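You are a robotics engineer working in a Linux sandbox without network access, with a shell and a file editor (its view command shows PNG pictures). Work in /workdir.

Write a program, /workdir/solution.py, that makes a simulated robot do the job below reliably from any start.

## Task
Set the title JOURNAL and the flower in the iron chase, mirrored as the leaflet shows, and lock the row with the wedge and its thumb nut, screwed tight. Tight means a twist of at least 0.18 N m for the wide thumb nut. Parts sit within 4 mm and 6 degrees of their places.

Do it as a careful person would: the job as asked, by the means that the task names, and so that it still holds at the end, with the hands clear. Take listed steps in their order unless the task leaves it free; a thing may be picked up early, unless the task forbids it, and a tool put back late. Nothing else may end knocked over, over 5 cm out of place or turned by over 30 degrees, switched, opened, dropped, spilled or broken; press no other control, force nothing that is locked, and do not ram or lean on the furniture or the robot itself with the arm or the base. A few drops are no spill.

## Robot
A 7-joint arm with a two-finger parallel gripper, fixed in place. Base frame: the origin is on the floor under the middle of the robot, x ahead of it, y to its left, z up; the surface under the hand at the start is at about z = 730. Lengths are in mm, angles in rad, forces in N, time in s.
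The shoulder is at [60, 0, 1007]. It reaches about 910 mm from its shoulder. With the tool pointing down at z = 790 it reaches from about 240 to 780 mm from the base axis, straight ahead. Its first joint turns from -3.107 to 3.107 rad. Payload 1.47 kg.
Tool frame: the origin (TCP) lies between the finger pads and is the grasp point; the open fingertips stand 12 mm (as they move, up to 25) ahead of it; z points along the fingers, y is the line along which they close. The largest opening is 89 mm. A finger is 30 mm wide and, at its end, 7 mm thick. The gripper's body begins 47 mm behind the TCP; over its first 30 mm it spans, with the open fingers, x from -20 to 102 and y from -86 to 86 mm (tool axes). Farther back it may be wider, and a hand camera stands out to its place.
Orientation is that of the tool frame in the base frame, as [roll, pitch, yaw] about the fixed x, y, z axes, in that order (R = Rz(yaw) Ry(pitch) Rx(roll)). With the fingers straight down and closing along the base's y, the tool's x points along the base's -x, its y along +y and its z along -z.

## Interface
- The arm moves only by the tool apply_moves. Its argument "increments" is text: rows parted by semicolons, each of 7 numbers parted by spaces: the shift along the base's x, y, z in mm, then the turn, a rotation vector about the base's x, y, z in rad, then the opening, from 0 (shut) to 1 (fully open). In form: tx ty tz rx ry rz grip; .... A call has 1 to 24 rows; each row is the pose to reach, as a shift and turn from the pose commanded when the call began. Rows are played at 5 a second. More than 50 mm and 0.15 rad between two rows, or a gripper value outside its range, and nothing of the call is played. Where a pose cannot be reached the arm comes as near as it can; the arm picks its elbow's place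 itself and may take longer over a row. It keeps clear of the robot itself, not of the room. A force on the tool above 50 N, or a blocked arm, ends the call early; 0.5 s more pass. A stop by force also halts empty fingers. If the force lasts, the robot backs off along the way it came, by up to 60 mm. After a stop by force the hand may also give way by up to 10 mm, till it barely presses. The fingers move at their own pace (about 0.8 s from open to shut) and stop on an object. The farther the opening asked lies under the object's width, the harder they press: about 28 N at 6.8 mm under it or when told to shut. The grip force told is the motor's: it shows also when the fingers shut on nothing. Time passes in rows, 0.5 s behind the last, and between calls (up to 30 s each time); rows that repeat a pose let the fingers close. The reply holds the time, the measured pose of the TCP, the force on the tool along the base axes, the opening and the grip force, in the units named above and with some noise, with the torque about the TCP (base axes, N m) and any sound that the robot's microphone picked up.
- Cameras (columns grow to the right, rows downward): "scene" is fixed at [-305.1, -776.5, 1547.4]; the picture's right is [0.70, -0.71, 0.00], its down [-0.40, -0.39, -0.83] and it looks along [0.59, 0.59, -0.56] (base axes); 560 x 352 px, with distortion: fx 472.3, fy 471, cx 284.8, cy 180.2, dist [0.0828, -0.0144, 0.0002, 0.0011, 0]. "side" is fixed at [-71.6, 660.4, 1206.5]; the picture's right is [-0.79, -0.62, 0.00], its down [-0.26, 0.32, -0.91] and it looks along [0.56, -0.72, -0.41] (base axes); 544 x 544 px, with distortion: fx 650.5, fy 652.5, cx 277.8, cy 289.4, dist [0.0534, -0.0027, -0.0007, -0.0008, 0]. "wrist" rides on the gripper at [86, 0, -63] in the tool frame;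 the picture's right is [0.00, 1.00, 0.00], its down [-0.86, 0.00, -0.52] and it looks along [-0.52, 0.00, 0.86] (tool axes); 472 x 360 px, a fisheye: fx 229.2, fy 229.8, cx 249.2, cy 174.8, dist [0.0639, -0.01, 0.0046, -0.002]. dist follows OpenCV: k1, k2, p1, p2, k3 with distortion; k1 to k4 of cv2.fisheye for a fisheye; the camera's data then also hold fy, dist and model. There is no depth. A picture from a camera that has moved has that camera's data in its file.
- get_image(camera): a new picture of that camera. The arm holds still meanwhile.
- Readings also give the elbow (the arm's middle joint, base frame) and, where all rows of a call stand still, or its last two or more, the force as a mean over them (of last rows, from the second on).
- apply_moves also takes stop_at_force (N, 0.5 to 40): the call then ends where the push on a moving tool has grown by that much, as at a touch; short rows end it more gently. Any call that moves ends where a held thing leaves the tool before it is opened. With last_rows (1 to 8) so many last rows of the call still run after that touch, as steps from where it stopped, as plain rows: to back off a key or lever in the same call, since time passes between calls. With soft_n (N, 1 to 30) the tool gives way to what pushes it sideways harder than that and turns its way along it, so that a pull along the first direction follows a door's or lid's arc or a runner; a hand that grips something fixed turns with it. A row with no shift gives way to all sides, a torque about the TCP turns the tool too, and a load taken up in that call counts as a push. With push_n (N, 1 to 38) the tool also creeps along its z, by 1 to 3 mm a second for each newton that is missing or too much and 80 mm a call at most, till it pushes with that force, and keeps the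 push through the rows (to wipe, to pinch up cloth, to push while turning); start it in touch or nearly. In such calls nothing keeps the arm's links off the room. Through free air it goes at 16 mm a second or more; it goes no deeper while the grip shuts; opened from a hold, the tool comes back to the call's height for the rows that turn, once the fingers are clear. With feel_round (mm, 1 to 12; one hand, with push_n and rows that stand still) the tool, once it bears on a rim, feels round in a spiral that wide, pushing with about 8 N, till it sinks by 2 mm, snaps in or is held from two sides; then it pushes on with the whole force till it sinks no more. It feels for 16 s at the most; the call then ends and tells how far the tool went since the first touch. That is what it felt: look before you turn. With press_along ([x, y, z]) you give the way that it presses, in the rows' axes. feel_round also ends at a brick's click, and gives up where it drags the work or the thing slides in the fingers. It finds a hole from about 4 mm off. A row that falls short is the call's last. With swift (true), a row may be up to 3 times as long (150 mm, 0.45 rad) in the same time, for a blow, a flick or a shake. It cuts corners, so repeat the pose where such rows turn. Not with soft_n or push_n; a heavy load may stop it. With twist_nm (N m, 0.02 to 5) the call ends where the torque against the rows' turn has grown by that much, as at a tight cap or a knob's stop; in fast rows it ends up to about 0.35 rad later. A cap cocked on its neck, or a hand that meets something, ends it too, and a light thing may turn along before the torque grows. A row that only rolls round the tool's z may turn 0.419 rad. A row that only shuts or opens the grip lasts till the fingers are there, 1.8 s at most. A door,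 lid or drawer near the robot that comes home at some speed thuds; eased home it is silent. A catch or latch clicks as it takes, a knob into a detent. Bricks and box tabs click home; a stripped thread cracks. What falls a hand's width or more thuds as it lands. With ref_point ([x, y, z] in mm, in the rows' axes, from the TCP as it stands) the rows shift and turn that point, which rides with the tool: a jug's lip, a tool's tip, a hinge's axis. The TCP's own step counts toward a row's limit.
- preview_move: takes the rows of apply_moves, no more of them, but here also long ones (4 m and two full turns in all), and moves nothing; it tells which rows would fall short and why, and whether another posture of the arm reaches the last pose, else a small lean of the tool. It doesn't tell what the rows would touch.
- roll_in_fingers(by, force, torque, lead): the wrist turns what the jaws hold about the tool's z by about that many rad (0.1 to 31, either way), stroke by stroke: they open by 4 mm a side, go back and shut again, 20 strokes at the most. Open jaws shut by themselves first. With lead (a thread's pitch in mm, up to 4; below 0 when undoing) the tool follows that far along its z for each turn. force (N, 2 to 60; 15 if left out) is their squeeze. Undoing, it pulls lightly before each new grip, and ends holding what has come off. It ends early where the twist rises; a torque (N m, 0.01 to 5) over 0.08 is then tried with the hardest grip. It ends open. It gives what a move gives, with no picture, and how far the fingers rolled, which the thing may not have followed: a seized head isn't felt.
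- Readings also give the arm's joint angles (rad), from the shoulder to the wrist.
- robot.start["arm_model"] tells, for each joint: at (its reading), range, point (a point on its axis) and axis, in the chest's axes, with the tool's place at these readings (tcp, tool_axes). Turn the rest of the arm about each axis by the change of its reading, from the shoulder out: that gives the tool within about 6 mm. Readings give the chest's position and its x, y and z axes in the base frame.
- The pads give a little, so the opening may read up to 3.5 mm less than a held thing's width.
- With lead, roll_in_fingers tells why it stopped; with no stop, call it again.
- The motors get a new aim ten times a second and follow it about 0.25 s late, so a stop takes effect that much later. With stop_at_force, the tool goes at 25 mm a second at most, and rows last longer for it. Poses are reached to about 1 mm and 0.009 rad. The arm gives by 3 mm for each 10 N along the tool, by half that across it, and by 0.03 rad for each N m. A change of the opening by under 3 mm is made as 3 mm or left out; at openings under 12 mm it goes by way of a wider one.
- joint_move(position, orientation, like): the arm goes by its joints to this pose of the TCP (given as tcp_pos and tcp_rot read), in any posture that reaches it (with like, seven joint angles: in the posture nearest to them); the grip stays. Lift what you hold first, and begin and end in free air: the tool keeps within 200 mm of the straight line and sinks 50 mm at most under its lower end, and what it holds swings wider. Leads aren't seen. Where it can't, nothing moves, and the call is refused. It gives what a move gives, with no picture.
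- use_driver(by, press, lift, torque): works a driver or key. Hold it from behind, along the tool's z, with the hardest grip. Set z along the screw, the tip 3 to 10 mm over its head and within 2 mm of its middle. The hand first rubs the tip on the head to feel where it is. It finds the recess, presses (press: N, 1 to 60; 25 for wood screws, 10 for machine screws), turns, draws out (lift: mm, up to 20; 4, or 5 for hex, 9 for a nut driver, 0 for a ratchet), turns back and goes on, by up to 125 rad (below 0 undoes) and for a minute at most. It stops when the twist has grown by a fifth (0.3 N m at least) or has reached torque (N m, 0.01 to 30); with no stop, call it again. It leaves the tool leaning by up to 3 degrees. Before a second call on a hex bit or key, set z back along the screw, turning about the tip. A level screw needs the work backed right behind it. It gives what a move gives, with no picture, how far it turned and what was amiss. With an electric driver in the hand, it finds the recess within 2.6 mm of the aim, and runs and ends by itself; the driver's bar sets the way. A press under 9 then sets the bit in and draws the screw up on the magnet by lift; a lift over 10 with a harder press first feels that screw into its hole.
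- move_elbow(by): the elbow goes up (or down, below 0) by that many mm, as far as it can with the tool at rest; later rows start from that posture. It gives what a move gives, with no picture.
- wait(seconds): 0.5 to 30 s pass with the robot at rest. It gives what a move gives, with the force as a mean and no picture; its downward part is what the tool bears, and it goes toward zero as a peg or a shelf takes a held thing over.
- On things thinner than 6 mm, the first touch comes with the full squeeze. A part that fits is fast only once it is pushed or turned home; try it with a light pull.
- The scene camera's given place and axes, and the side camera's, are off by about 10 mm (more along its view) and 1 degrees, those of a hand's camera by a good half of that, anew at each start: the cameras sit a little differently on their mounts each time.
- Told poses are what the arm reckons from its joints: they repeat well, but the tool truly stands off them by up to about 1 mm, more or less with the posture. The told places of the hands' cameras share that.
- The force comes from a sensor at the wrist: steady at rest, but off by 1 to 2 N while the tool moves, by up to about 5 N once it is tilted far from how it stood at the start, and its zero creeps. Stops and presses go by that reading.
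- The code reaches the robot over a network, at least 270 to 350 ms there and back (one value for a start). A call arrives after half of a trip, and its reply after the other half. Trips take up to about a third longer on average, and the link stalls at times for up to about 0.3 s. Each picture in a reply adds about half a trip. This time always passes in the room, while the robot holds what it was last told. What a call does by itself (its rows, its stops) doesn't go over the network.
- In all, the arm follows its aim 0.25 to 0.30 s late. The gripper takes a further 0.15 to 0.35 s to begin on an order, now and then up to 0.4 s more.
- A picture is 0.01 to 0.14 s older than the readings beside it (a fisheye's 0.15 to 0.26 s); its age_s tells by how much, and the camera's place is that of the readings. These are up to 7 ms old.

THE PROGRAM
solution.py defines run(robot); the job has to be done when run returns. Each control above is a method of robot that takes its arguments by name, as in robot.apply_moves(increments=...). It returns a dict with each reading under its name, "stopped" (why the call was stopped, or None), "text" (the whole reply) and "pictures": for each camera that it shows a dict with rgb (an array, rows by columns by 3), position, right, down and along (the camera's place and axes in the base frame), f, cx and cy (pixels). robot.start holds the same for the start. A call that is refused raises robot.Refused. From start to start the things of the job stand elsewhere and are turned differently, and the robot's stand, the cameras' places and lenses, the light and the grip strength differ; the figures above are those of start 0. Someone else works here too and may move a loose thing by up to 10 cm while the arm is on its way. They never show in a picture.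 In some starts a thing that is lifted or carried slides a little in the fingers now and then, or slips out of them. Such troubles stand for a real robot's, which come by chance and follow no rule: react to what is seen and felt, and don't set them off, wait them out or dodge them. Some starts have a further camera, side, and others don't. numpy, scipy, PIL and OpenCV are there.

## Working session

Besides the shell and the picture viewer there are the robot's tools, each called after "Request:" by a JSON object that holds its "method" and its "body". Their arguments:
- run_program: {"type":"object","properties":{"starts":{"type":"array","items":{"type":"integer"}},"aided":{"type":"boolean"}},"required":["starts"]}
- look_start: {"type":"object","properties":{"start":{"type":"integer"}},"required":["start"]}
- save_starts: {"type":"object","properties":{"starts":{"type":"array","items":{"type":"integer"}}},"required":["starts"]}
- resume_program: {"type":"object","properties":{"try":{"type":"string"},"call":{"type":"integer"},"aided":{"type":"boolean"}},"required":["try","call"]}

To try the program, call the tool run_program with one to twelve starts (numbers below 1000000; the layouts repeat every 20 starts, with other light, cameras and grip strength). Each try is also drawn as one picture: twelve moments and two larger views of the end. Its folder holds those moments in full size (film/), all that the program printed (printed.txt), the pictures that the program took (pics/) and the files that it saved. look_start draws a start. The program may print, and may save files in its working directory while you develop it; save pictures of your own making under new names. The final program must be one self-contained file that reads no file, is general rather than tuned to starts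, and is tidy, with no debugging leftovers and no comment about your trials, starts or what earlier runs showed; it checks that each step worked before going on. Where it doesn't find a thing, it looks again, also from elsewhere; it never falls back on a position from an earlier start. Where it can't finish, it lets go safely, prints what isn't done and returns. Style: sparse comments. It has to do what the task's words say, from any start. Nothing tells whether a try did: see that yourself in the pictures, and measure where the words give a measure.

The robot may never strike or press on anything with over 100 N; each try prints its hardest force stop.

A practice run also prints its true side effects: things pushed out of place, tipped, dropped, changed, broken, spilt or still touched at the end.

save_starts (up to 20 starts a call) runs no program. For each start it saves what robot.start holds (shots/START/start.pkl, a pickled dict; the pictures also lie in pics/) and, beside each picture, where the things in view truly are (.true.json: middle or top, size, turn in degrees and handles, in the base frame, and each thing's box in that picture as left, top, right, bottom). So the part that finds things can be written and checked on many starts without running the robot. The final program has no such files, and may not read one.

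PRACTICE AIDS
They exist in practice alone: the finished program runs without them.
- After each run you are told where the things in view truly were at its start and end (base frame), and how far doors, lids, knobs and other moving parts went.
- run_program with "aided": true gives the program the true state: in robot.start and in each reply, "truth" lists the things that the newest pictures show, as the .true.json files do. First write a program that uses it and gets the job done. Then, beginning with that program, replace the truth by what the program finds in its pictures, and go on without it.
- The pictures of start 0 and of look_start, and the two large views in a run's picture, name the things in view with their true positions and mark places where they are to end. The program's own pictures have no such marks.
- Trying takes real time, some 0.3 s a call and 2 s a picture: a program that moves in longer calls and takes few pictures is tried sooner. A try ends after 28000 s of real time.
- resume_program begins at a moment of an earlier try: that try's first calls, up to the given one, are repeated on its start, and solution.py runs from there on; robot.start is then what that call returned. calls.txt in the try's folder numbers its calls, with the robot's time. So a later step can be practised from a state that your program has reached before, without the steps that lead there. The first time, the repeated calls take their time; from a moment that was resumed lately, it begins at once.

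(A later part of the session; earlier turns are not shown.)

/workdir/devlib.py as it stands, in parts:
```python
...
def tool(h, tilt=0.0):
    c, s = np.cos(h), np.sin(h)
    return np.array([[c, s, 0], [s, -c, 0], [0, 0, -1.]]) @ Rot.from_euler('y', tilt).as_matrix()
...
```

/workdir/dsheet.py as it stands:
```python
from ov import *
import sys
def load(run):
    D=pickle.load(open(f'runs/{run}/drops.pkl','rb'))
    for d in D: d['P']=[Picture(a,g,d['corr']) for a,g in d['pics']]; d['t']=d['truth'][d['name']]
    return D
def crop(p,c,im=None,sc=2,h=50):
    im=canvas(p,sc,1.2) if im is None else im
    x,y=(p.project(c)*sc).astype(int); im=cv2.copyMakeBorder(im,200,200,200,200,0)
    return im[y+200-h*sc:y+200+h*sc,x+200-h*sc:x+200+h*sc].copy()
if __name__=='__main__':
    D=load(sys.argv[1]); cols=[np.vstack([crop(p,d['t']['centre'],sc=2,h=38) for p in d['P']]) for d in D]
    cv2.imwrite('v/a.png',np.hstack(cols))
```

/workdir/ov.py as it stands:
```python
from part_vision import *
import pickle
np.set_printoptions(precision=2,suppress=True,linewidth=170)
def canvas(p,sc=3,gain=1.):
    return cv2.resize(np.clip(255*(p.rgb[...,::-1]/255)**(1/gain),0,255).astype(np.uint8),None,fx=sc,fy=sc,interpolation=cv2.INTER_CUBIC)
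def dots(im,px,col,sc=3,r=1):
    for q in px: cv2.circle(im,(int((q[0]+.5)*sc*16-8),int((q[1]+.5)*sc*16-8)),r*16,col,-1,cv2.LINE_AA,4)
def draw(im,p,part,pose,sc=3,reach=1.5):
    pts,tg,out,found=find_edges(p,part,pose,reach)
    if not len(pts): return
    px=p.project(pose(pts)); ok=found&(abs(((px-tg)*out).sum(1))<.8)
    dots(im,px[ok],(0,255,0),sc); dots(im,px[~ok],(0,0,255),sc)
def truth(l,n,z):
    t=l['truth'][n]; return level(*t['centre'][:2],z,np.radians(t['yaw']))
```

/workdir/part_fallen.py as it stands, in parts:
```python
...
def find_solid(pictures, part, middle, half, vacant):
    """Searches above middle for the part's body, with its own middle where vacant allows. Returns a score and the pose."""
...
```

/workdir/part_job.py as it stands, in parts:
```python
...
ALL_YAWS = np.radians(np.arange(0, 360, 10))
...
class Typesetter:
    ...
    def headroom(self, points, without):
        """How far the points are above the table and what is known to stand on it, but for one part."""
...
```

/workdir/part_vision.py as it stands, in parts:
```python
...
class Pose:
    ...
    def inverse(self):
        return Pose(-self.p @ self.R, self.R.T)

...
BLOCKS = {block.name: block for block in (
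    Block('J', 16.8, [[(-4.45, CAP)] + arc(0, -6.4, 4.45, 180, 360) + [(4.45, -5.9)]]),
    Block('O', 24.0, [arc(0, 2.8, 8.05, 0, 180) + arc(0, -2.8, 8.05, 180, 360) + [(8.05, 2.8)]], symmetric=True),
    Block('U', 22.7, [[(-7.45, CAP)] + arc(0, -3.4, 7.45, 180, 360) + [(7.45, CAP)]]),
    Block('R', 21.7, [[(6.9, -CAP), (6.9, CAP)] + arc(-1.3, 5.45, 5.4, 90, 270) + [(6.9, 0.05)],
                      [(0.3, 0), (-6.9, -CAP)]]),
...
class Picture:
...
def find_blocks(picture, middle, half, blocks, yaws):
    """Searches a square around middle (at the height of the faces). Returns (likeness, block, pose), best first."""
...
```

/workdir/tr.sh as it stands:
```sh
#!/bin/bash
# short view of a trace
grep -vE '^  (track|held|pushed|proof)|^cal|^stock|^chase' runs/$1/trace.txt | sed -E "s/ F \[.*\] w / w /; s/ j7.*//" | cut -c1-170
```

```bash
cd /workdir && cat part_vision.py
```

```text
"""Sets JOURNAL and the flower in the iron chase and locks the row with the wedge and its thumb nut."""
from itertools import combinations_with_replacement, product

import cv2
import numpy as np
from scipy import ndimage
from scipy.optimize import least_squares
from scipy.spatial.transform import Rotation

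PI = np.pi
ROW = ['J', 'O', 'U', 'R', 'N', 'A', 'L', 'flower']

# Heights above the table, and places along the chase (its x points to the closed end), in mm.
TRAY_FLOOR, CHASE_FLOOR, LOW_WALL, HIGH_WALL, STUD_TOP, NUT_TOP = 4.0, 10.0, 14.0, 22.0, 29.0, 32.0
CLOSED_END, STUD_X = 124.3, -105.2
BODY = 30.0


# ---------------------------------------------------------------- geometry

def wrap(angle):
    return (angle + PI) % (2 * PI) - PI


def unit(v):
    return v / (np.linalg.norm(v, axis=-1, keepdims=True) + 1e-12)


def direction(angle):
    return np.array([np.cos(angle), np.sin(angle), 0.0])


def turn(vector):
    return Rotation.from_rotvec(vector).as_matrix()


class Pose:
    def __init__(self, p=(0, 0, 0), R=np.eye(3)):
        self.p, self.R = np.array(p, float), R

    def __call__(self, points):
        return np.asarray(points, float) @ self.R.T + self.p

    def __matmul__(self, other):
        return Pose(self(other.p), self.R @ other.R)

    def inverse(self):
        return Pose(-self.p @ self.R, self.R.T)

    def nudged(self, step):
        return self @ Pose(step[:3], turn(step[3:]))

    def shifted(self, by):
        return Pose(self.p + by, self.R)

    def at_height(self, z):
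        return Pose([*self.p[:2], z], self.R)

    @property
    def yaw(self):
        return np.arctan2(self.R[1, 0], self.R[0, 0])

    @property
    def lean(self):
        return np.arccos(min(1.0, abs(self.R[2, 2])))


def level(x, y, z, yaw):
    return Pose([x, y, z], turn([0, 0, yaw]))


def hits(origins, rays, boxes, nearest=0.0, farthest=np.inf):
    """Which rays meet one of the boxes (rows of x0, x1, y0, y1, z0, z1)?"""
    rays = np.where(abs(rays) < 1e-9, 1e-9, rays)[..., None, :]
    origins = origins[..., None, :]
    a, b = (boxes[:, 0::2] - origins) / rays, (boxes[:, 1::2] - origins) / rays
    enter, leave = np.minimum(a, b).max(-1), np.maximum(a, b).min(-1)
    return ((leave > enter) & (leave > nearest) & (enter < farthest)).any(-1)


def fingertip(gap):
    """How far the fingertips stand ahead of the TCP at this opening."""
    return float(np.interp(gap, [0, 14, 30, 40, 50, 70, 89], [24.4, 25.4, 25.2, 24.2, 23.0, 19.0, 12.4]))


# ---------------------------------------------------------------- shapes of the parts

def circle(radius, count):
    normals = np.array([direction(a) for a in np.arange(count) * 2 * PI / count])
    return radius * normals, np.cross([0, 0, 1], normals), normals


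def line(a, b, normal, step):
    a, b = np.array(a, float), np.array(b, float)
    count = max(2, int(np.linalg.norm(b - a) / step))
    points = a + (np.arange(count)[:, None] + 1) / (count + 1) * (b - a)
    return points, np.tile(unit(b - a), (count, 1)), np.tile(unit(np.array(normal, float)), (count, 1))


def join(edges):
    return tuple(np.vstack(part) for part in zip(*edges))


def silhouette(boxes, eye, step):
    """Points, tangents and outward normals of the boxes' level edges that stand out against the background."""
    edges = []
    for x0, x1, y0, y1, z0, z1 in boxes:
        for z, up in ((z0, -1), (z1, 1)):
            edges += [line((x0, y, z), (x1, y, z), (0, out, up), step) for y, out in ((y0, -1), (y1, 1))]
            edges += [line((x, y0, z), (x, y1, z), (out, 0, up), step) for x, out in ((x0, -1), (x1, 1))]
    points, tangents, normals = join(edges)
    across = unit(np.cross(tangents, points - eye))
    across *= np.sign((across * normals).sum(1))[:, None]
    keep = np.ones(len(points), bool)
    for margin in (0.05, 2.0):
        keep &= ~hits(eye, points + margin * across - eye, boxes)
    return points[keep], tangents[keep], across[keep]


def arc(x, y, radius, start, end):
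    return [(x + radius * np.cos(a), y + radius * np.sin(a)) for a in np.radians(np.linspace(start, end, 13))]


class Block:
    """A type block. Its origin is the middle of the face; y is up in the mirrored glyph."""
    height, depth, channel = 22.0, BODY, 'wood'
    grip_point = (0, 0, -7.5)

    def __init__(self, name, width, strokes, pen=2.15, symmetric=False):
        self.name, self.width, self.symmetric = name, width, symmetric
        self.boxes = np.array([[-width / 2, width / 2, -BODY / 2, BODY / 2, -self.height, 0]])
        x, y = np.meshgrid(np.arange(-80, 81) * 0.2, np.arange(-80, 81) * 0.2)
        grid = np.stack([x, y], -1)
        self.clear = np.full(x.shape, np.inf)
        for stroke in map(np.array, strokes):
            for a, b in zip(stroke, stroke[1:]):
                t = np.clip((grid - a) @ (b - a) / ((b - a) @ (b - a) + 1e-9), 0, 1)
                self.clear = np.minimum(self.clear, np.linalg.norm(grid - a - t[..., None] * (b - a), axis=-1) - pen)
        contours, _ = cv2.findContours((self.clear < 0).astype(np.uint8), cv2.RETR_LIST, cv2.CHAIN_APPROX_NONE)
        j, i = np.vstack(contours)[::5, 0].T
        dy, dx = np.gradient(ndimage.gaussian_filter(self.clear, 2), 0.2)
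        normals = np.stack([dx[i, j], dy[i, j], 0 * i], 1)
        smooth = np.linalg.norm(normals, axis=1) > 0.93
        normals = unit(normals)
        points = np.stack([x[i, j], y[i, j], 0 * i], 1) - self.clear[i, j][:, None] * normals
        self.outline = points[smooth], np.cross([0, 0, 1], normals[smooth]), normals[smooth]

    def edges(self, eye):
        """The glyph stands 1 mm proud: its foot shows on the near side, its top on the far side."""
        points, tangents, normals = self.outline
        far = (normals * (eye - points)).sum(1) < 0
        return points + np.outer(far, [0, 0, 1]), tangents, normals

    def face(self, blur=0.9):
        """Points 1 mm apart on the face, and how much bare wood shows at each."""
        columns = int(self.width - 1.6) // 2
        x, y = np.meshgrid(np.arange(-columns, columns + 1.0), np.arange(-14, 15.0))
        bare = ndimage.gaussian_filter((self.clear > 0).astype(np.float32), blur / 0.2)
        return np.stack([x, y, 0 * x + 0.5], -1), bare[(80 + 5 * y).astype(int), (80 + 5 * x).astype(int)]


class Wedge:
    """Its origin is the top of the hole; x points to the end that meets the row."""
    name, height, width, depth, channel, symmetric = 'wedge', 12.0, 61.0, BODY, 'colour', False
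    grip_point = (12, 0, -6)
    boxes = np.array([[-18.5, 42.5, -15, 15, -12, 0]])

    def edges(self, eye):
        return join([silhouette(self.boxes, eye, 2.5), circle(3.5, 28)])


class Nut:
    """Its origin is the top of the hole."""
    name, height, width, depth, channel, symmetric = 'nut', 10.0, 25.6, 25.6, 'colour', True
    grip_point = (0, 0, -7.5)
    boxes = np.array([[-12.8, 12.8, -12.8, 12.8, -10, 0]])

    def edges(self, eye):
        points, tangents, normals = circle(12.4, 48)
        far = normals @ unit(eye) < 0.1
        return join([(points[far], tangents[far], normals[far]), circle(3.3, 28)])


class Chase:
    """Its origin is on the table under its middle."""
    name, channel = 'chase', 'wood'
    boxes = np.array([[-61.9, 136, -36, 36, 4, HIGH_WALL], [-124.3, -61.9, -36, 36, 4, LOW_WALL],
                      [-136, -124.3, -36, 36, 4, 18]])
    relief = np.array([[-136, 136, -36, 36, 0, CHASE_FLOOR], [CLOSED_END, 136, -36, 36, 0, HIGH_WALL], boxes[2],
                       [-61.9, 136, 15.3, 36, 0, HIGH_WALL], [-61.9, 136, -36, -15.3, 0, HIGH_WALL],
                       [-136, -61.9, 15.3, 36, 0, LOW_WALL], [-136, -61.9, -36, -15.3, 0, LOW_WALL],
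                       [STUD_X - 3, STUD_X + 3, -3, 3, 0, STUD_TOP]])

    def edges(self, eye):
        """The outline, without the middle of a far end, which the parts may hide."""
        edges = silhouette(self.boxes, eye, 3.0)
        x, y, _ = edges[0].T
        hidden = (abs(y) < 22) & (x * (x - eye[0]) > 0)
        return tuple(values[~hidden] for values in edges)


CAP = 10.85
BLOCKS = {block.name: block for block in (
    Block('J', 16.8, [[(-4.45, CAP)] + arc(0, -6.4, 4.45, 180, 360) + [(4.45, -5.9)]]),
    Block('O', 24.0, [arc(0, 2.8, 8.05, 0, 180) + arc(0, -2.8, 8.05, 180, 360) + [(8.05, 2.8)]], symmetric=True),
    Block('U', 22.7, [[(-7.45, CAP)] + arc(0, -3.4, 7.45, 180, 360) + [(7.45, CAP)]]),
    Block('R', 21.7, [[(6.9, -CAP), (6.9, CAP)] + arc(-1.3, 5.45, 5.4, 90, 270) + [(6.9, 0.05)],
                      [(0.3, 0), (-6.9, -CAP)]]),
    Block('N', 25.0, [[(-8.7, CAP), (-8.7, -CAP), (8.7, CAP), (8.7, -CAP)]], symmetric=True),
    Block('A', 26.4, [[(-9.3, -CAP), (0, CAP), (9.3, -CAP)], [(-6.5, -4.3), (6.5, -4.3)]]),
    Block('L', 19.2, [[(5.65, CAP), (5.65, -CAP), (-5.65, -CAP)]]),
    Block('flower', 28.0, [[petal, petal] for petal in ((6.9, 0), (-6.9, 0), (0, 6.9), (0, -6.9))], 4.7, True),
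    Block('E', 20.4, [[(-6.1, CAP), (6.1, CAP), (6.1, -CAP), (-6.1, -CAP)], [(6.1, 0), (-3.7, 0)]]),
    Block('T', 18.0, [[(-5.1, CAP), (5.1, CAP)], [(0, CAP), (0, -CAP)]]),
    Block('K', 26.7, [[(9.5, CAP), (9.5, -CAP)], [(-9.5, CAP), (9.5, -2)], [(2.5, 2.5), (-9.5, -CAP)]]))}
WEDGE, NUT, CHASE = Wedge(), Nut(), Chase()


# ---------------------------------------------------------------- the hand camera

MOUNT = Pose([86, 0, -63], Rotation.from_matrix([[0, -0.856, -0.517], [1, 0, 0], [0, -0.517, 0.856]]).as_matrix())
WOODINESS = np.float32([0.5, 1.0, -0.8])


class Picture:
    def __init__(self, data, gap, correction):
        self.data, self.gap = data, gap
        axes = np.array([data['right'], data['down'], data['along']]).T
        self.told = Pose(data['position'], Rotation.from_matrix(axes).as_matrix())
        self.tool = self.told @ MOUNT.inverse()
        self.correct(correction)
        self.rgb = np.asarray(data['rgb'], np.float32)
        soft = cv2.GaussianBlur(self.rgb, (0, 0), 0.6)
        self.channels = {'wood': (soft @ WOODINESS)[..., None], 'colour': np.log(soft + 15)}
        self.usable = self._usable()

    def correct(self, correction):
        self.camera = self.told.nudged(correction)
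        self.eye = self.camera.p

    def _usable(self):
        """The pixels inside the lens's circle that the gripper leaves free."""
        height, width = self.rgb.shape[:2]
        pixels = np.stack(np.meshgrid(np.arange(width), np.arange(height)), -1)
        rays = self.rays(pixels[::2, ::2])
        inner, tip = self.gap / 2, fingertip(self.gap)
        boxes = [[-45, 45, -90, 90, -200, -42]]
        for y0, y1 in ((inner - 0.5, inner + 13), (-inner - 13, -inner + 0.5)):
            boxes += [[-17, 17, y0, y1, -60, tip + 1.5]]
        for y0, y1 in ((inner - 6, 100), (-100, -inner + 6)):
            boxes += [[-22, 22, y0, y1, -100, tip - 45]]
        free = ~hits(self.tool.inverse()(self.eye), rays @ self.tool.R, np.array(boxes))
        free &= rays @ self.camera.R[:, 2] > np.cos(0.98)
        free = cv2.resize(free.astype(np.uint8), (width, height), interpolation=cv2.INTER_NEAREST)
        return cv2.erode(free, np.ones((5, 5), np.uint8), borderValue=0).astype(np.float32)

    def cover(self, part, pose):
        """Counts the pixels of a held part as hidden."""
        x0, x1 = part.boxes[0, :2]
        hull = [[x, y, z] for x in (x0 - 2, x1 + 2) for y in (-16.5, 16.5) for z in (2, -part.height - 3)]
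        cv2.fillConvexPoly(self.usable, cv2.convexHull(np.round(self.project(pose(hull))).astype(np.int32)), 0)

    def _stretch(self, angle):
        k, q = self.data['dist'], angle * angle
        return 1 + q * (k[0] + q * (k[1] + q * (k[2] + q * k[3])))

    def project(self, points):
        d, v = self.data, (np.asarray(points, float) - self.eye) @ self.camera.R
        radius = np.hypot(v[..., 0], v[..., 1]) + 1e-9
        angle = np.minimum(np.arctan2(radius, v[..., 2]), 1.5)
        scale = angle * self._stretch(angle) / radius
        return np.stack([d['f'] * scale * v[..., 0] + d['cx'], d['fy'] * scale * v[..., 1] + d['cy']], -1)

    def rays(self, pixels):
        d = self.data
        a, b = (pixels[..., 0] - d['cx']) / d['f'], (pixels[..., 1] - d['cy']) / d['fy']
        angle = radius = np.hypot(a, b) + 1e-9
        for _ in range(6):
            angle = radius / self._stretch(angle)
        return np.stack([a / radius * np.sin(angle), b / radius * np.sin(angle), np.cos(angle)], -1) @ self.camera.R.T

    def read(self, image, points):
        """The image's values where these points of the room show."""
        pixels = self.project(points).astype(np.float32)
        flat = pixels if pixels.ndim == 3 else pixels.reshape(1, -1, 2)
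        values = cv2.remap(image, flat[..., 0], flat[..., 1], cv2.INTER_LINEAR)
        return values.reshape(pixels.shape[:-1] + values.shape[2:])

    def shows(self, points):
        return self.read(self.usable, points) > 0.99


def plane(pose, half_x, half_y, step):
    """A grid of points in the pose's xy plane."""
    nx, ny = int(half_x / step), int(half_y / step)
    x, y = np.meshgrid(np.arange(-nx, nx + 1) * step, np.arange(-ny, ny + 1) * step)
    return pose(np.stack([x, y, 0 * x], -1))


def find_edges(picture, part, pose, reach):
    """Looks for the part's edges within reach (px) of where the pose puts them."""
    points, tangents, normals = part.edges(pose.inverse()(picture.eye))
    seen = picture.shows(pose(points))
    points, tangents, normals = points[seen], tangents[seen], normals[seen]
    pixels = picture.project(pose(points))
    along = unit(picture.project(pose(points + 0.1 * tangents)) - pixels)
    out = along[:, ::-1] * [1, -1]
    out *= np.sign(((picture.project(pose(points + 0.1 * normals)) - pixels) * out).sum(1))[:, None]
    offsets = np.arange(-reach - 1, reach + 1.01, 0.25)
    spots = (pixels[:, None, None] + offsets[:, None, None] * out[:, None, None]
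             + np.array([-0.8, 0, 0.8])[:, None] * along[:, None, None])
    image = picture.channels[part.channel]
    profile = np.stack([ndimage.map_coordinates(layer, [spots[..., 1], spots[..., 0]], order=1, mode='nearest').mean(2)
                        for layer in image.transpose(2, 0, 1)], -1)
    slope = profile[:, 6:] - profile[:, :-6]
    slope = slope[..., 0] if part.channel == 'wood' else np.linalg.norm(slope, axis=-1)
    slope = ndimage.gaussian_filter1d(slope, 1.5, axis=1, mode='nearest')
    peak = slope.argmax(1)
    inner = np.clip(peak, 1, slope.shape[1] - 2)
    before, top, after = (slope[np.arange(len(peak)), inner + k] for k in (-1, 0, 1))
    offset = offsets[inner + 3] + 0.125 * (before - after) / np.minimum(before - 2 * top + after, -1e-9)
    found = (peak == inner) & (top > (2.5 if part.channel == 'wood' else 0.03))
    return points, pixels + np.clip(offset, -reach - 1, reach + 1)[:, None] * out, out, found


def fit(picture, part, pose, reaches=(3, 2, 1.5), freedom=(10, 10, 0, 0, 0, 0.2)):
    """Fits the pose to the edges. Returns it, the share of edge points that agree, and its uncertainty."""
    freedom = np.array(freedom, float)
    state = np.zeros(6)
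    for reach in reaches:
        points, targets, out, found = find_edges(picture, part, pose.nudged(state * freedom), reach)
        if found.sum() < 12:
            return pose, 0.0, freedom
        errors = [((picture.project(pose.nudged((state + step) * freedom)(points)) - targets) * out).sum(1)
                  for step in np.vstack([np.zeros(6), 1e-3 * np.eye(6)])]
        error, slopes = errors[0], (np.array(errors[1:]) - errors[0]).T / 1e-3
        for scale in (0.6, 0.35, 0.25, 0.25):
            weight = found / (1 + (error / (scale * reach)) ** 2)
            normal = slopes.T @ (weight[:, None] * slopes) + np.eye(6)
            step = -np.linalg.solve(normal, slopes.T @ (weight * error) + state)
            state, error = state + step, error + slopes @ step
    doubt = freedom * np.sqrt(np.diag(np.linalg.inv(normal)))
    return pose.nudged(state * freedom), float(np.mean(found & (abs(error) < 0.8))), doubt


def peaks(score, least, spacing, most):
    rows, columns = np.nonzero((score == ndimage.maximum_filter(score, spacing)) & (score > least))
    return sorted(zip(rows, columns), key=lambda place: -score[place])[:most]


def likeness(picture, block, pose):
    """How well the picture shows this block's face at this pose, from 0 to 1."""
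    points, bare = block.face(max(0.6, np.linalg.norm(pose.p - picture.eye) / 220))
    points = pose(points)
    seen = picture.shows(points)
    if seen.mean() < 0.8:
        return 0.0
    values, bare = picture.read(picture.channels['wood'], points)[seen], bare[seen]
    if bare.min() > 0.3:
        return 0.0
    wood, ink = (np.median(picture.read(picture.rgb, points)[seen][where], 0) + 1 for where in (bare > 0.7, bare <= 0.3))
    redness = ink[0] / ink[1] * wood[1] / wood[0]
    if (redness > 1.35) != (block.name == 'flower') or not 0.85 < wood[0] / wood[1] < 1.6 or values.std() < 2:
        return 0.0
    flaws = [wood[2] / wood[1] - 0.9, (ink @ WOODINESS) / max(wood @ WOODINESS, 1) - 0.68, 0.85 - redness]
    return float(np.corrcoef(values, bare)[0, 1] - np.maximum(flaws, 0).sum())


def find_blocks(picture, middle, half, blocks, yaws):
    """Searches a square around middle (at the height of the faces). Returns (likeness, block, pose), best first."""
    guesses = []
    faces = [(block, block.face(1.1)[1]) for block in blocks]
    for yaw in yaws:
        points = plane(level(*middle, yaw), half + 15, half + 15, 1.0)
        seen = picture.shows(points) & (unit(points - picture.eye)[..., 2] < -0.5)
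        seen = cv2.blur(seen.astype(np.float32), (17, 25)) > 0.85
        image = picture.read(picture.channels['wood'], points)
        image = image + np.float32(2) * (np.indices(image.shape).sum(0) % 2).astype(np.float32)
        for block, face in faces:
            rows, columns = face.shape[0] // 2, face.shape[1] // 2
            inside = np.s_[rows:-rows, columns:-columns]
            score = cv2.matchTemplate(image, face, cv2.TM_CCOEFF_NORMED) * seen[inside]
            if score.max() > 0.55:
                guesses += [(score[place], block, level(*points[inside][place], yaw)) for place in peaks(score, 0.55, 9, 3)]
    results, tried = [], []
    for _, block, pose in sorted(guesses, key=lambda guess: -guess[0]):
        near = [other for other, place in tried if np.linalg.norm(place - pose.p) < 12]
        if block in near or len(near) > 2 or len(tried) > 60:
            continue
        tried.append((block, pose.p))
        pose, share, _ = fit(picture, block, pose)
        if share > 0.6:
            results.append((likeness(picture, block, pose), block, pose))
    kept = []
    for result in sorted(results, key=lambda result: -result[0]):
        if result[0] > 0.72 and all(np.linalg.norm(result[2].p - other[2].p) > 15 for other in kept):
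            kept.append(result)
    return kept


def dark_holes(picture, middle, half):
    points = plane(level(*middle, 0), half + 10, half + 10, 0.7)
    image = np.log(picture.read(picture.rgb.max(2), points) + 8)
    image = cv2.GaussianBlur(image, (0, 0), 1.8)
    around = np.min([np.roll(image, np.round(10 * direction(a)[:2]).astype(int), (0, 1))
                     for a in np.arange(10) * PI / 5], 0)
    seen = cv2.erode(picture.shows(points).astype(np.uint8), np.ones((15, 15), np.uint8), borderValue=0)
    return [points[place] for place in peaks((around - image) * seen, 0.12, 9, 12)]


def find_holed(picture, part, middle, half, yaws):
    """Searches for the wedge or the nut by its hole. Returns the pose, or None."""
    best, best_share = None, 0.6
    for hole in dark_holes(picture, middle, half):
        ring = picture.read(picture.rgb, hole + circle(7.5, 16)[0])
        red, green, blue = np.median(ring, 0) + 1
        if (blue < 0.52 * green and green < 1.1 * red) != (part is NUT) or green > 1.12 * red:
            continue
        poses = [level(*hole, yaw) for yaw in (yaws if part is WEDGE else yaws[:1])]
        pose, share, _ = fit(picture, part, max(poses, key=lambda pose: edge_contrast(picture, part, pose)))
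        if share > best_share and edge_contrast(picture, part, pose) > 0.12:
            best, best_share = pose, share
    return best


def edge_contrast(picture, part, pose):
    points, _, normals = part.edges(pose.inverse()(picture.eye))
    inside, outside = (picture.read(picture.channels['colour'], pose(points + k * normals)) for k in (-2, 2))
    return np.minimum(np.linalg.norm(inside - outside, axis=1), 0.4) @ picture.shows(pose(points)) / len(points)


def find_chase(pictures, middle, half):
    """Searches for an iron frame of the chase's size. Returns the score and a pose, which may be end for end."""
    step = 2.5
    points = plane(level(*middle, 0), half + 150, half + 150, step)
    iron, steepest = np.zeros(points.shape[:2], np.float32), np.full(points.shape[:2], 0.45)
    for picture in pictures:
        rgb = picture.read(picture.rgb, points)
        warmth = (rgb[..., :2].max(-1) - rgb[..., 2]) / (rgb.sum(-1) + 10)
        steep = -unit(points - picture.eye)[..., 2] * picture.shows(points)
        better = steep > steepest
        if better.any():
            cold = np.clip((np.percentile(warmth[steep > 0.45], 70) - warmth - 0.11) / 0.04, -1, 1)
            iron[better], steepest[better] = cold[better], steep[better]
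    best = 0.0, None
    grid = plane(Pose(), 155, 155, step)
    for yaw in np.radians(np.arange(0, 180, 3)):
        x, y = abs(level(0, 0, 0, -yaw)(grid)[..., :2]).transpose(2, 0, 1)
        beyond = np.maximum(x - 136, y - 36)
        kernel = np.zeros(x.shape, np.float32)
        for zone, weight in (((beyond < -2) & (beyond > -16), 0.5), ((beyond > 3) & (y > 39) & (beyond < 14), -0.35),
                             ((beyond > 3) & (y <= 39) & (beyond < 14), -0.15)):
            kernel[zone] = weight / zone.sum()
        score = cv2.filter2D(iron, -1, kernel, borderType=cv2.BORDER_CONSTANT)
        place = np.unravel_index(score.argmax(), score.shape)
        if score[place] > best[0]:
            best = float(score[place]), level(*points[place], yaw)
    return best


def stud_gleam(picture, chase):
    """How much brighter than the iron around it the place of the stud is; None if that is out of view."""
    axis = [[STUD_X, 0, z] for z in np.linspace(CHASE_FLOOR + 4, STUD_TOP, 12)]
    stud, around = (chase(np.vstack([circle(r, 8)[0] + point for r in radii for point in axis]))
                    for radii in ((0.7, 2), (7, 9)))
    if not picture.shows(stud).all():
        return None
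    light = picture.rgb.mean(2)
    return np.percentile(picture.read(light, stud), 90) / (np.percentile(picture.read(light, around), 70) + 3)


def tint(picture, chase, points):
    """The colour at these points of the chase, as a multiple of the iron's."""
    iron = [[STUD_X + x, y, LOW_WALL] for x in (0, 10, 20, 30) for y in (-25, 25)]
    colour, iron = (np.median(picture.read(picture.rgb, chase(where)), 0) + 1 for where in (points, iron))
    return colour / iron


def shows_wedge(picture, chase):
    red, _, blue = tint(picture, chase, circle(5, 8)[0] + [STUD_X + 26, 0, CHASE_FLOOR + WEDGE.height])
    return red > 1.25 * blue


def shows_nut(picture, chase):
    _, green, blue = tint(picture, chase, circle(8, 12)[0] + [STUD_X, 0, NUT_TOP + 2])
    return blue < 0.52 * green


def calibrate(sightings, correction, face_z):
    """Finds the camera's true seat on the hand, and the faces' height, from blocks seen in several pictures."""
    pictures = list({id(picture): picture for picture, _, _ in sightings}.values())
    names = sorted({name for _, name, _ in sightings})
    places = [np.median([pose.p[:2] for _, other, pose in sightings if other == name], 0) for name in names]
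    pixels = [picture.project(pose([0, 0, 0.5])) for picture, _, pose in sightings]

    def miss(x):
        blocks, play = x[7:7 + 2 * len(names)].reshape(-1, 2), x[7 + 2 * len(names):].reshape(-1, 3)
        for picture in pictures:
            picture.correct(x[:6])
        errors = [picture.project([*blocks[names.index(name)], x[6] + 0.5] + play[pictures.index(picture)]) - pixel
                  for (picture, name, _), pixel in zip(sightings, pixels)]
        return np.concatenate([np.ravel(errors) / 0.2, play.ravel() / 0.25, x[:3] / 10, x[3:6] / 0.02])

    start = np.concatenate([correction, [face_z], *places, np.zeros(3 * len(pictures))])
    solution = least_squares(miss, start, loss='soft_l1', f_scale=1.5, x_scale='jac')
    solution = least_squares(miss, solution.x, loss='cauchy', f_scale=2.0, x_scale='jac')
    scatter = 0.2 * np.percentile(abs(miss(solution.x)[:2 * len(sightings)]), 85)
    return solution.x[:6], solution.x[6], scatter
```

```bash
cd /workdir && ls runs | tail -8 && ./tr.sh 027_start27 | head -120; cat dev2.py
```

```text
023_start7
023_start8
023_start9
024_start2
025_start18
026_start9
027_start25
027_start27
== STEP survey n 0
== STEP J n 37
  seen J [ 666.8  -421.55    4.18] [-0.07 -0.02 -0.18] [ 0.14 -0.25 -0.18] -0.014
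  grip J axis 1 suits False [0.  0.  3.5] heading -1.54 tilt 0.21 cost 2.34
47 gripped J t 112.0 p [667.1, -415.8, 773.1] [3.14, -0.213, -1.538] w 30.1 28.1
  aside J up 1 tilt 0.21 [ 563.2  -346.96  773.44] heading -1.57 score 61
  seen J [ 562.67 -352.73    4.29] [-0.07 -0.07 -0.29] [ 0.05 -0.22 -0.29] -0.005
  grip J axis 1 suits True [0.  0.  3.5] heading 1.57 tilt 0.00 cost 0.00
61 gripped J t 142.4 p [563.7, -352.9, 774.3] [-3.141, 0.0, 1.573] w 30.1 28.1
65 LOST J t 150.9 p [646.8, -164.8, 812.0] [3.138, 0.0, 2.258] w 0.0 22.5
{'name': 'letter j block', 'centre': [662.0, -154.0, 755.0], 'size': [17.0, 30.0, 23.0], 'yaw': -46.0, 'tilt': 90, 'foot_top_z': [740.0, 770.0]}
J: the J slipped from the fingers
66 SETBACK t 150.9 p [646.8, -164.8, 812.0] [3.138, 0.0, 2.258] w 0.0 22.5
  fallen J 0.71 [ 659.6  -154.63  755.31] lean 1.57 [[662.0, -154.0, 755.0], 90] n 77
  fallen J 0.76 [ 660.49 -154.4   755.24] lean 1.54 [[662.0, -154.0, 755.0], 90] n 87
  faces [(0.7, 0.0), (0.48, -0.0), (0.3, 0.0), (-0.08, -0.0)]
  grip J axis 0 suits False [-3.55 -3.52  7.5 ] heading 0.78 tilt -0.35 cost 5.44
92 gripped J t 212.6 p [663.8, -151.7, 786.3] [3.14, 0.353, 0.786] w 17.3 27.1
  aside J up 1 tilt 1.19 [568.07 204.42 763.9 ] heading 1.57 score 44
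  seen J [567.6  231.03   4.07] [ 0.15  0.01 -0.07] [-0.14  0.05 -0.07] -0.013
  grip J axis 1 suits True [0.  0.  3.5] heading 3.15 tilt 0.00 cost 0.03
110 gripped J t 257.9 p [568.5, 230.3, 773.4] [-3.14, 0.003, -3.138] w 30.1 27.7
  lower 0 left -0.4 [-0.6 -0.3  0.7]
  row J [-0.39  0.14  0.  ] 0.010
== STEP O n 125
  seen O [644.08 181.92   4.61] [-0.03 -0.13 -0.61] [-0.   -0.45 -0.61] -0.014
  grip O axis 1 suits True [0.  0.  3.5] heading 1.62 tilt 0.00 cost 0.00
132 gripped O t 303.2 p [644.6, 181.8, 773.9] [-3.141, -0.002, 1.623] w 30.1 28.3
136 LOST O t 311.1 p [644.6, 54.9, 812.4] [-3.14, 0.003, 2.07] w 0.0 14.7
{'name': 'letter o block', 'centre': [627.0, 82.0, 742.0], 'size': [24.0, 30.0, 23.0], 'yaw': 51.0, 'tilt': 90, 'foot_top_z': [730.0, 754.0]}
O: the O slipped from the fingers
137 SETBACK t 311.1 p [644.6, 54.9, 812.4] [-3.14, 0.003, 2.07] w 0.0 14.7
  fallen O 0.65 [626.22  81.16 742.23] lean 1.57 [[627.0, 82.0, 742.0], 90] n 148
  fallen O 0.73 [626.45  80.96 742.21] lean 1.57 [[627.0, 82.0, 742.0], 90] n 158
  faces [(0.81, -0.0), (0.81, -0.0), (0.52, -1.0), (0.52, -1.0)]
  grip O axis 1 suits False [ 0.  0. -3.] heading 2.26 tilt -0.35 cost 3.13
164 gripped O t 376.0 p [621.7, 87.6, 763.4] [3.142, 0.349, 2.253] w 30.1 27.8
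  aside O up 1 tilt 1.22 [643.87 165.56 764.25] heading 1.57 score 70
  seen O [643.41 177.89   4.39] [ 0.05 -0.11 -0.39] [-0.08 -0.29 -0.39] -0.002
  grip O axis 1 suits True [0.  0.  3.5] heading 1.58 tilt 0.00 cost 0.00
177 gripped O t 405.0 p [644.1, 177.7, 774.2] [3.136, -0.003, 1.585] w 30.1 28.1
  lower 0 left -0.2 [-0.2 -0.7  0.7]
  row O [-0.59 -0.18  0.  ] 0.008
== STEP U n 192
  seen U [ 529.4  -302.46    4.51] [-0.1  -0.11 -0.51] [ 0.07 -0.37 -0.51] 0.004
  grip U axis 1 suits True [0.  0.  3.5] heading 1.59 tilt 0.00 cost 0.00
199 gripped U t 447.9 p [529.8, -302.2, 774.6] [-3.141, -0.002, 1.588] w 30.1 27.9
203 LOST U t 456.0 p [600.6, -169.9, 812.7] [-3.142, -0.002, 2.189] w 0.0 20.7
{'name': 'letter u block', 'centre': [579.0, -153.0, 741.0], 'size': [23.0, 30.0, 23.0], 'yaw': -15.0, 'tilt': 90, 'foot_top_z': [730.0, 753.0]}
U: the U slipped from the fingers
204 SETBACK t 456.0 p [600.6, -169.9, 812.7] [-3.142, -0.002, 2.189] w 0.0 20.7
  fallen U 0.46 [ 578.49 -156.32  742.68] lean 0.12 [[579.0, -153.0, 741.0], 90] n 215
  fallen U 0.40 [ 577.42 -156.76  743.01] lean 0.13 [[579.0, -153.0, 741.0], 90] n 251
  fallen U 0.41 [ 648.61 -144.83  763.64] lean 0.79 [[579.0, -153.0, 741.0], 90] n 261
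  fallen U 0.38 [ 612.12 -113.28  781.43] lean 1.44 [[579.0, -153.0, 741.0], 90] n 271
  fallen U 0.36 [ 614.02 -265.79  779.72] lean 1.19 [[579.0, -153.0, 741.0], 90] n 281
  fallen U 0.36 [ 630.28 -113.72  762.34] lean 0.03 [[579.0, -153.0, 741.0], 90] n 291
  fallen U 0.38 [ 671.29 -303.74  761.07] lean 0.76 [[579.0, -153.0, 741.0], 90] n 301
U: the U is not to be found
301 SETBACK t 701.5 p [697.6, -238.6, 817.6] [3.136, -0.002, -1.573] w 89.0 0.1
  fallen U 0.44 [ 578.81 -156.34  743.28] lean 0.11 [[579.0, -153.0, 741.0], 90] n 315
  fallen U 0.37 [ 572.25 -155.1   742.37] lean 0.18 [[579.0, -153.0, 741.0], 90] n 351
  fallen U 0.40 [ 649.4  -145.23  763.74] lean 0.67 [[579.0, -153.0, 741.0], 90] n 361
  fallen U 0.39 [ 607.56 -108.29  783.39] lean 1.42 [[579.0, -153.0, 741.0], 90] n 371
  fallen U 0.43 [ 603.26 -304.64  761.24] lean 0.30 [[579.0, -153.0, 741.0], 90] n 381
  fallen U 0.39 [ 636.73 -127.62  745.07] lean 0.50 [[579.0, -153.0, 741.0], 90] n 391
  fallen U 0.36 [ 694.68 -275.96  732.93] lean 0.83 [[579.0, -153.0, 741.0], 90] n 401
U: the U is not to be found
401 SETBACK t 963.6 p [697.8, -238.6, 817.8] [3.141, 0.0, -1.568] w 89.0 0.0
  fallen U 0.44 [ 649.21 -144.17  763.68] lean 0.85 [[579.0, -153.0, 741.0], 90] n 415
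  fallen U 0.42 [ 572.66 -153.21  737.56] lean 1.48 [[579.0, -153.0, 741.0], 90] n 451
  fallen U 0.39 [ 649.53 -143.56  764.46] lean 0.99 [[579.0, -153.0, 741.0], 90] n 461
  fallen U 0.36 [ 612.66 -107.72  763.08] lean 0.26 [[579.0, -153.0, 741.0], 90] n 471
  fallen U 0.36 [ 601.46 -303.41  760.5 ] lean 0.38 [[579.0, -153.0, 741.0], 90] n 481
  fallen U 0.38 [ 636.66 -127.38  745.42] lean 0.51 [[579.0, -153.0, 741.0], 90] n 491
  fallen U 0.39 [ 670.75 -303.83  765.1 ] lean 1.00 [[579.0, -153.0, 741.0], 90] n 501
U: the U is not to be found
501 SETBACK t 1225.7 p [697.7, -238.7, 818.3] [-3.14, -0.002, -1.571] w 89.0 0.0
  fallen U 0.46 [ 578.96 -156.17  742.48] lean 0.10 [[579.0, -153.0, 741.0], 90] n 515
  fallen U 0.39 [ 571.93 -154.43  741.87] lean 1.51 [[579.0, -153.0, 741.0], 90] n 551
  fallen U 0.39 [ 648.19 -142.78  763.67] lean 0.65 [[579.0, -153.0, 741.0], 90] n 561
  fallen U 0.38 [ 610.28 -110.4   781.91] lean 1.42 [[579.0, -153.0, 741.0], 90] n 571
  fallen U 0.45 [ 602.7  -307.35  762.1 ] lean 0.10 [[579.0, -153.0, 741.0], 90] n 581
  fallen U 0.38 [ 647.52 -136.89  775.83] lean 1.41 [[579.0, -153.0, 741.0], 90] n 591
  fallen U 0.37 [ 698.2  -277.55  737.37] lean 0.70 [[579.0, -153.0, 741.0], 90] n 601
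U: the U is not to be found
601 SETBACK t 1488.5 p [697.2, -239.0, 818.2] [3.137, 0.0, -1.571] w 89.0 0.1
import pickle, numpy as np
np.set_printoptions(precision=2, suppress=True, linewidth=200)
def dprint(*a):
    with open('trace.txt', 'a') as f: print(*a, file=f)
def bprint(*a):
    print(*a); dprint(*a)
class Spy:
    """wraps the robot, keeps truth and a log"""
    def __init__(s, robot):
        s._r = robot; s.points = {}; s.start = robot.start; s.Refused = robot.Refused; s.th = {}; s.log = []; s.n = 0; s.last = robot.start; s._take(robot.start)
    def _take(s, o):
        for t in o.get('truth') or []:
            k = t['name'].replace('letter ', '').replace(' block', '').split()[-1]
            s.th[{'ornament': 'flower'}.get(k, k.upper() if len(k) == 1 else k)] = t
    def __getattr__(s, name):
        f = getattr(s._r, name)
        def call(**kw):
            o = f(**kw); s.n += 1; s._take(o)
            if 'tcp_pos' in o:
                s.last = o
                extra = [l for l in o['text'].split('\n') if 'sound' in l or 'heard' in l or 'left the' in l or 'slip' in l]
                if extra: s.say('NOTE')
                with open('all.txt', 'a') as out: print(s.n, name, {k: v for k, v in kw.items() if k != 'increments'}, o['clock'], o['tcp_pos'], o['tcp_rot'], 'F', o['wrist_force'], 'T', o['wrist_torque'], 'w', o['gripper_width'], o['gripper_force'], o['joint angles'], o['stopped'] or '', file=out)
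            if name == 'get_image':
                s.log.append(dict(n=s.n, pic=list(o['pictures'].values())[0], truth=dict(s.th), gap=s.last['gripper_width'], o={k: v for k, v in s.last.items() if k not in ('pictures', 'truth')}))
            return o
        return call
    def say(s, tag=''):
        o = s.last
        dprint(s.n, tag, 't', o['clock'], 'p', o['tcp_pos'], o['tcp_rot'], 'F', o['wrist_force'], 'T', o['wrist_torque'], 'w', o['gripper_width'], o['gripper_force'], 'j7', o['joint angles'][6], o['stopped'] or '', [l for l in o['text'].split('\n') if not l.startswith(('clock', 'tcp', 'wrist', 'gripper', 'joint', 'elbow', 'chest', 'stopped'))] or '')
    def rel(s, k, ref='chase'):
        t, c = s.th.get(k), s.th.get(ref)
        if not t or not c: return None
        a = np.radians(c['yaw']); d = np.array(t['centre']) - c['centre']
        return np.array([d[0] * np.cos(a) + d[1] * np.sin(a), -d[0] * np.sin(a) + d[1] * np.cos(a), t['centre'][2], t['yaw'] - c['yaw'], t['tilt']])
    def checkpoint(s, job, name):
        P = lambda p: None if p is None else (p.p, p.R)
        s.points[name] = dict(n=s.n, table=job.table, places={k: P(v) for k, v in job.places.items()}, homes={k: P(v) for k, v in job.homes.items()},
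            chase=P(job.chase), rear=job.rear, done=list(job.done), correction=job.arm.correction, bias=getattr(job.arm, 'bias', None))
        dprint('== STEP', name, 'n', s.n)
        pickle.dump(s.points, open('points.pkl', 'wb'))
    def restore(s, job, Pose, run, name):
        d = pickle.load(open(f'/workdir/runs/{run}/points.pkl', 'rb'))[name]
        job.table, job.rear, job.done, job.chase = d['table'], d['rear'], d['done'], Pose(*d['chase'])
        job.places = {k: Pose(*v) for k, v in d['places'].items()}; job.homes = {k: Pose(*v) for k, v in d['homes'].items()}
        job.arm.correction, job.arm.bias = d['correction'], d['bias']
    def save(s): pickle.dump(s.log, open('log.pkl', 'wb'))
```

```bash
cd /workdir && cat t14.py; ./tr.sh 027_start25 | tail -60
```

```text
from ov import *
from dsheet import load
import part_fallen as F, sys, re, time
from multiprocessing import Pool
PARTS={**BLOCKS,'wedge':WEDGE,'nut':NUT}
def from_run(run,most=99):
    L=pickle.load(open(f'runs/{run}/log.pkl','rb')); P=list(pickle.load(open(f'runs/{run}/points.pkl','rb')).values())[-1]; out=[]
    for l in open(f'runs/{run}/trace.txt'):
        if l.startswith('  fallen'):
            n=int(l.split()[-1]); ls=[x for x in L if x['n']<=n][-4:]; pics=[Picture(x['pic'],x['gap'],P['correction']) for x in ls]
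            at=np.array([pics[1].tool.p[0]+80,(pics[1].tool.p[1]+pics[2].tool.p[1])/2,0]); name=l.split()[1]
            out.append(dict(name=name,P=pics,at=at,table=P['table'],truth=ls[-1]['truth'],t=ls[-1]['truth'][name],n=n))
    return out[:most]
D=load('024_start2')+load('025_start18')[:7]+from_run('027_start27',10)
def field(mode):
    def f(p):
        img=p.channels['colour'] if mode[0]=='log' else np.sqrt(cv2.GaussianBlur(p.rgb,(0,0),.6)+5)
        dy,dx=np.gradient(cv2.GaussianBlur(img,(0,0),0.5),axis=(0,1)); s=dx+1j*dy; e=(abs(s)**2).mean(2)
        c=mode[1]**2*np.median(e[p.usable>0]) if mode[1]>1 else mode[1]**2
        return (s**2).mean(2)/(e+c)*p.usable
    return f
def one(a):
    k,mode=a; d=D[k]; F.edge_field=field(mode)
    others=np.array([t['centre'] for n,t in d['truth'].items() if n in PARTS and n!=d['name']])
    vac=lambda P:(np.linalg.norm(P[:,None]-others,axis=2)>17).all(1)
    s,pose=F.find_solid(d['P'],PARTS[d['name']],np.array([*d['at'][:2],d['table']]),55,vac)
    e=np.linalg.norm(pose.p-d['t']['centre']); return '%.2f/%s'%(s,'%.1f'%e if e<10 else 'X')
if __name__=='__main__':
    print(' '.join(d['name'][:3].ljust(8) for d in D))
    for mode in (('log',.022),('log',3),('sqrt',3),('sqrt',2)):
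        with Pool(2) as pool: print(mode,' '.join(pool.map(one,[(k,mode) for k in range(len(D))])),flush=True)
== STEP survey n 0
== STEP J n 38
  seen J [ 536.01 -425.29    3.69] [-0.03 -0.07  0.31] [-0.   -0.23  0.31] -0.034
  grip J axis 1 suits True [0.  0.  3.5] heading -1.66 tilt 0.00 cost 0.00
45 gripped J t 109.6 p [535.2, -425.4, 773.5] [3.14, 0.0, -1.657] w 29.9 28.1
49 LOST J t 119.0 p [464.9, -170.2, 811.1] [-3.14, 0.004, -1.703] w 0.0 22.7
{'name': 'letter j block', 'centre': [462.0, -149.0, 754.0], 'size': [17.0, 30.0, 23.0], 'yaw': 179.0, 'tilt': 90, 'foot_top_z': [740.0, 769.0]}
J: the J slipped from the fingers
50 SETBACK t 119.0 p [464.9, -170.2, 811.1] [-3.14, 0.004, -1.703] w 0.0 22.7
  fallen J 0.72 [ 461.99 -149.33  754.56] lean 1.56 [[462.0, -149.0, 754.0], 90] n 62
  fallen J 0.81 [ 462.43 -148.34  754.79] lean 1.56 [[462.0, -149.0, 754.0], 90] n 72
  faces [(0.8, 0.0), (0.35, -0.0), (-0.06, -0.0), (-0.06, 0.0)]
  grip J axis 1 suits False [0. 0. 3.] heading 1.54 tilt -0.35 cost 5.46
78 gripped J t 190.5 p [472.0, -137.1, 791.9] [3.119, 0.344, 1.543] w 0.0 22.4
J: the fingers missed the J
78 SETBACK t 190.5 p [472.0, -137.1, 791.9] [3.119, 0.344, 1.543] w 0.0 22.4
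79 NOTE t 191.8 p [462.6, -141.0, 801.1] [3.141, 0.347, 1.545] w 0.0 22.5
J: stopped in row 3: the held thing left the tool; the commanded pose is now the measured one
79 SETBACK t 191.8 p [462.6, -141.0, 801.1] [3.141, 0.347, 1.545] w 0.0 22.5
  fallen J 0.74 [ 461.25 -151.92  754.14] lean 1.57 [[461.0, -152.0, 754.0], 90] n 93
  faces [(0.8, 0.0), (0.46, -0.0), (-0.14, -0.0), (-0.22, 0.0)]
  grip J axis 2 suits False [ 0.   0.  -1.5] heading -0.11 tilt 0.00 cost 5.62
98 gripped J t 233.8 p [460.7, -153.0, 778.4] [3.142, -0.002, -0.113] w 23.1 27.8
  aside J up 0 tilt -0.44 [429.04 233.86 766.23] heading -1.57 score 41
  fallen J 0.81 [428.98 242.23 743.16] lean 1.56 [[430.0, 241.0, 742.0], 90] n 116
  faces [(0.82, -0.0), (0.54, 0.0), (0.15, -0.0), (-0.29, 0.0)]
  grip J axis 1 suits False [ 0.   0.  -1.5] heading 0.01 tilt -0.35 cost 3.37
121 gripped J t 294.1 p [436.8, 241.3, 765.5] [3.141, 0.349, 0.004] w 29.9 28.1
  aside J up 1 tilt 1.23 [429.04 224.06 762.85] heading 1.57 score 67
J: the arm fell short
130 SETBACK t 320.6 p [427.6, 294.1, 838.7] [-3.103, -0.115, -1.33] w 60.1 0.0
J: the arm fell short
132 SETBACK t 323.4 p [426.9, 293.2, 942.4] [-3.082, -0.101, -1.332] w 88.9 0.1
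leaving: the arm fell short
```

```bash
cd /workdir && cat > t15.py <<'EOF'
from ov import *
import part_job as J, part_fallen as F, pickle
from part_job import *
run='027_start27'
L=pickle.load(open(f'runs/{run}/log.pkl','rb')); P=pickle.load(open(f'runs/{run}/points.pkl','rb'))['U']
job=Typesetter.__new__(Typesetter); job.table=P['table']; job.chase=Pose(*P['chase']); job.places={k:Pose(*v) for k,v in P['places'].items()}; job.done=P['done']
print(job.chase.p, job.chase.yaw, {k:v.p for k,v in job.places.items()})
ls=[x for x in L if x['n']<=215][-4:]; pics=[Picture(x['pic'],x['gap'],P['correction']) for x in ls]
print(ls[-1]['truth'].get('chase'))
at=np.array([pics[1].tool.p[0]+80,(pics[1].tool.p[1]+pics[2].tool.p[1])/2,job.table]); print(at)
for p in pics[::2]:
    for s,b,pose in find_blocks(p, at+[0,0,26],80,BLOCKS.values(),ALL_YAWS): print(b.name,s,pose.p)
c=np.array([[579,-153,741.]]); print(job.headroom(c,BLOCKS['U']), job.chase.inverse()(c))
s,pose=F.find_solid(pics,BLOCKS['U'],at,55,lambda p: job.headroom(p,BLOCKS['U'])>2); print(s,pose.p,pose.R)
s,pose=F.find_solid(pics,BLOCKS['U'],at,55,lambda p: p[:,2]>730); print(s,pose.p,pose.R)
EOF
python3 t15.py
```

```text
[588.23 -67.72 729.62] -0.897688070898278 {'flower': array([574.47, 174.22, 756.08]), 'T': array([ 740.92, -182.71,  756.08]), 'R': array([631.34, 297.64, 756.08]), 'O': array([ 647.12, -141.85,  761.62]), 'J': array([ 660.12, -157.66,  761.49]), 'A': array([ 599.03, -304.17,  756.08]), 'E': array([637.58, 240.2 , 756.08]), 'L': array([ 668.12, -138.54,  756.08]), 'K': array([ 596.63, -420.13,  756.08]), 'U': array([ 529.28, -302.72,  756.08]), 'nut': array([ 527.36, -400.25,  744.08]), 'N': array([ 669.19, -305.5 ,  756.08]), 'wedge': array([494.98, 253.49, 746.08])}
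{'name': 'iron type chase', 'centre': [589.0, -68.0, 744.0], 'size': [272.0, 72.0, 29.0], 'yaw': -51.0, 'tilt': 0, 'foot_top_z': [730.0, 759.0]}
[ 599.78 -169.87  730.08]
J 0.9501966618214207 [ 658.61 -161.24  756.08]
L 0.8085933141616014 [ 585.7  -143.37  756.08]
J 0.9160418625780947 [ 666.73 -153.15  756.08]
O 0.8267619768934129 [ 653.53 -136.56  756.08]
[10.92] [[ 60.93 -60.39  11.38]]
0.6681429329564014 [ 578.03 -153.54  741.57] [[-0.02  0.98  0.17]
 [ 0.01  0.17 -0.98]
 [-1.   -0.02 -0.02]]
0.665622354914192 [ 577.89 -153.74  741.62] [[-0.03  0.98  0.2 ]
 [ 0.01  0.2  -0.98]
 [-1.   -0.03 -0.02]]
```

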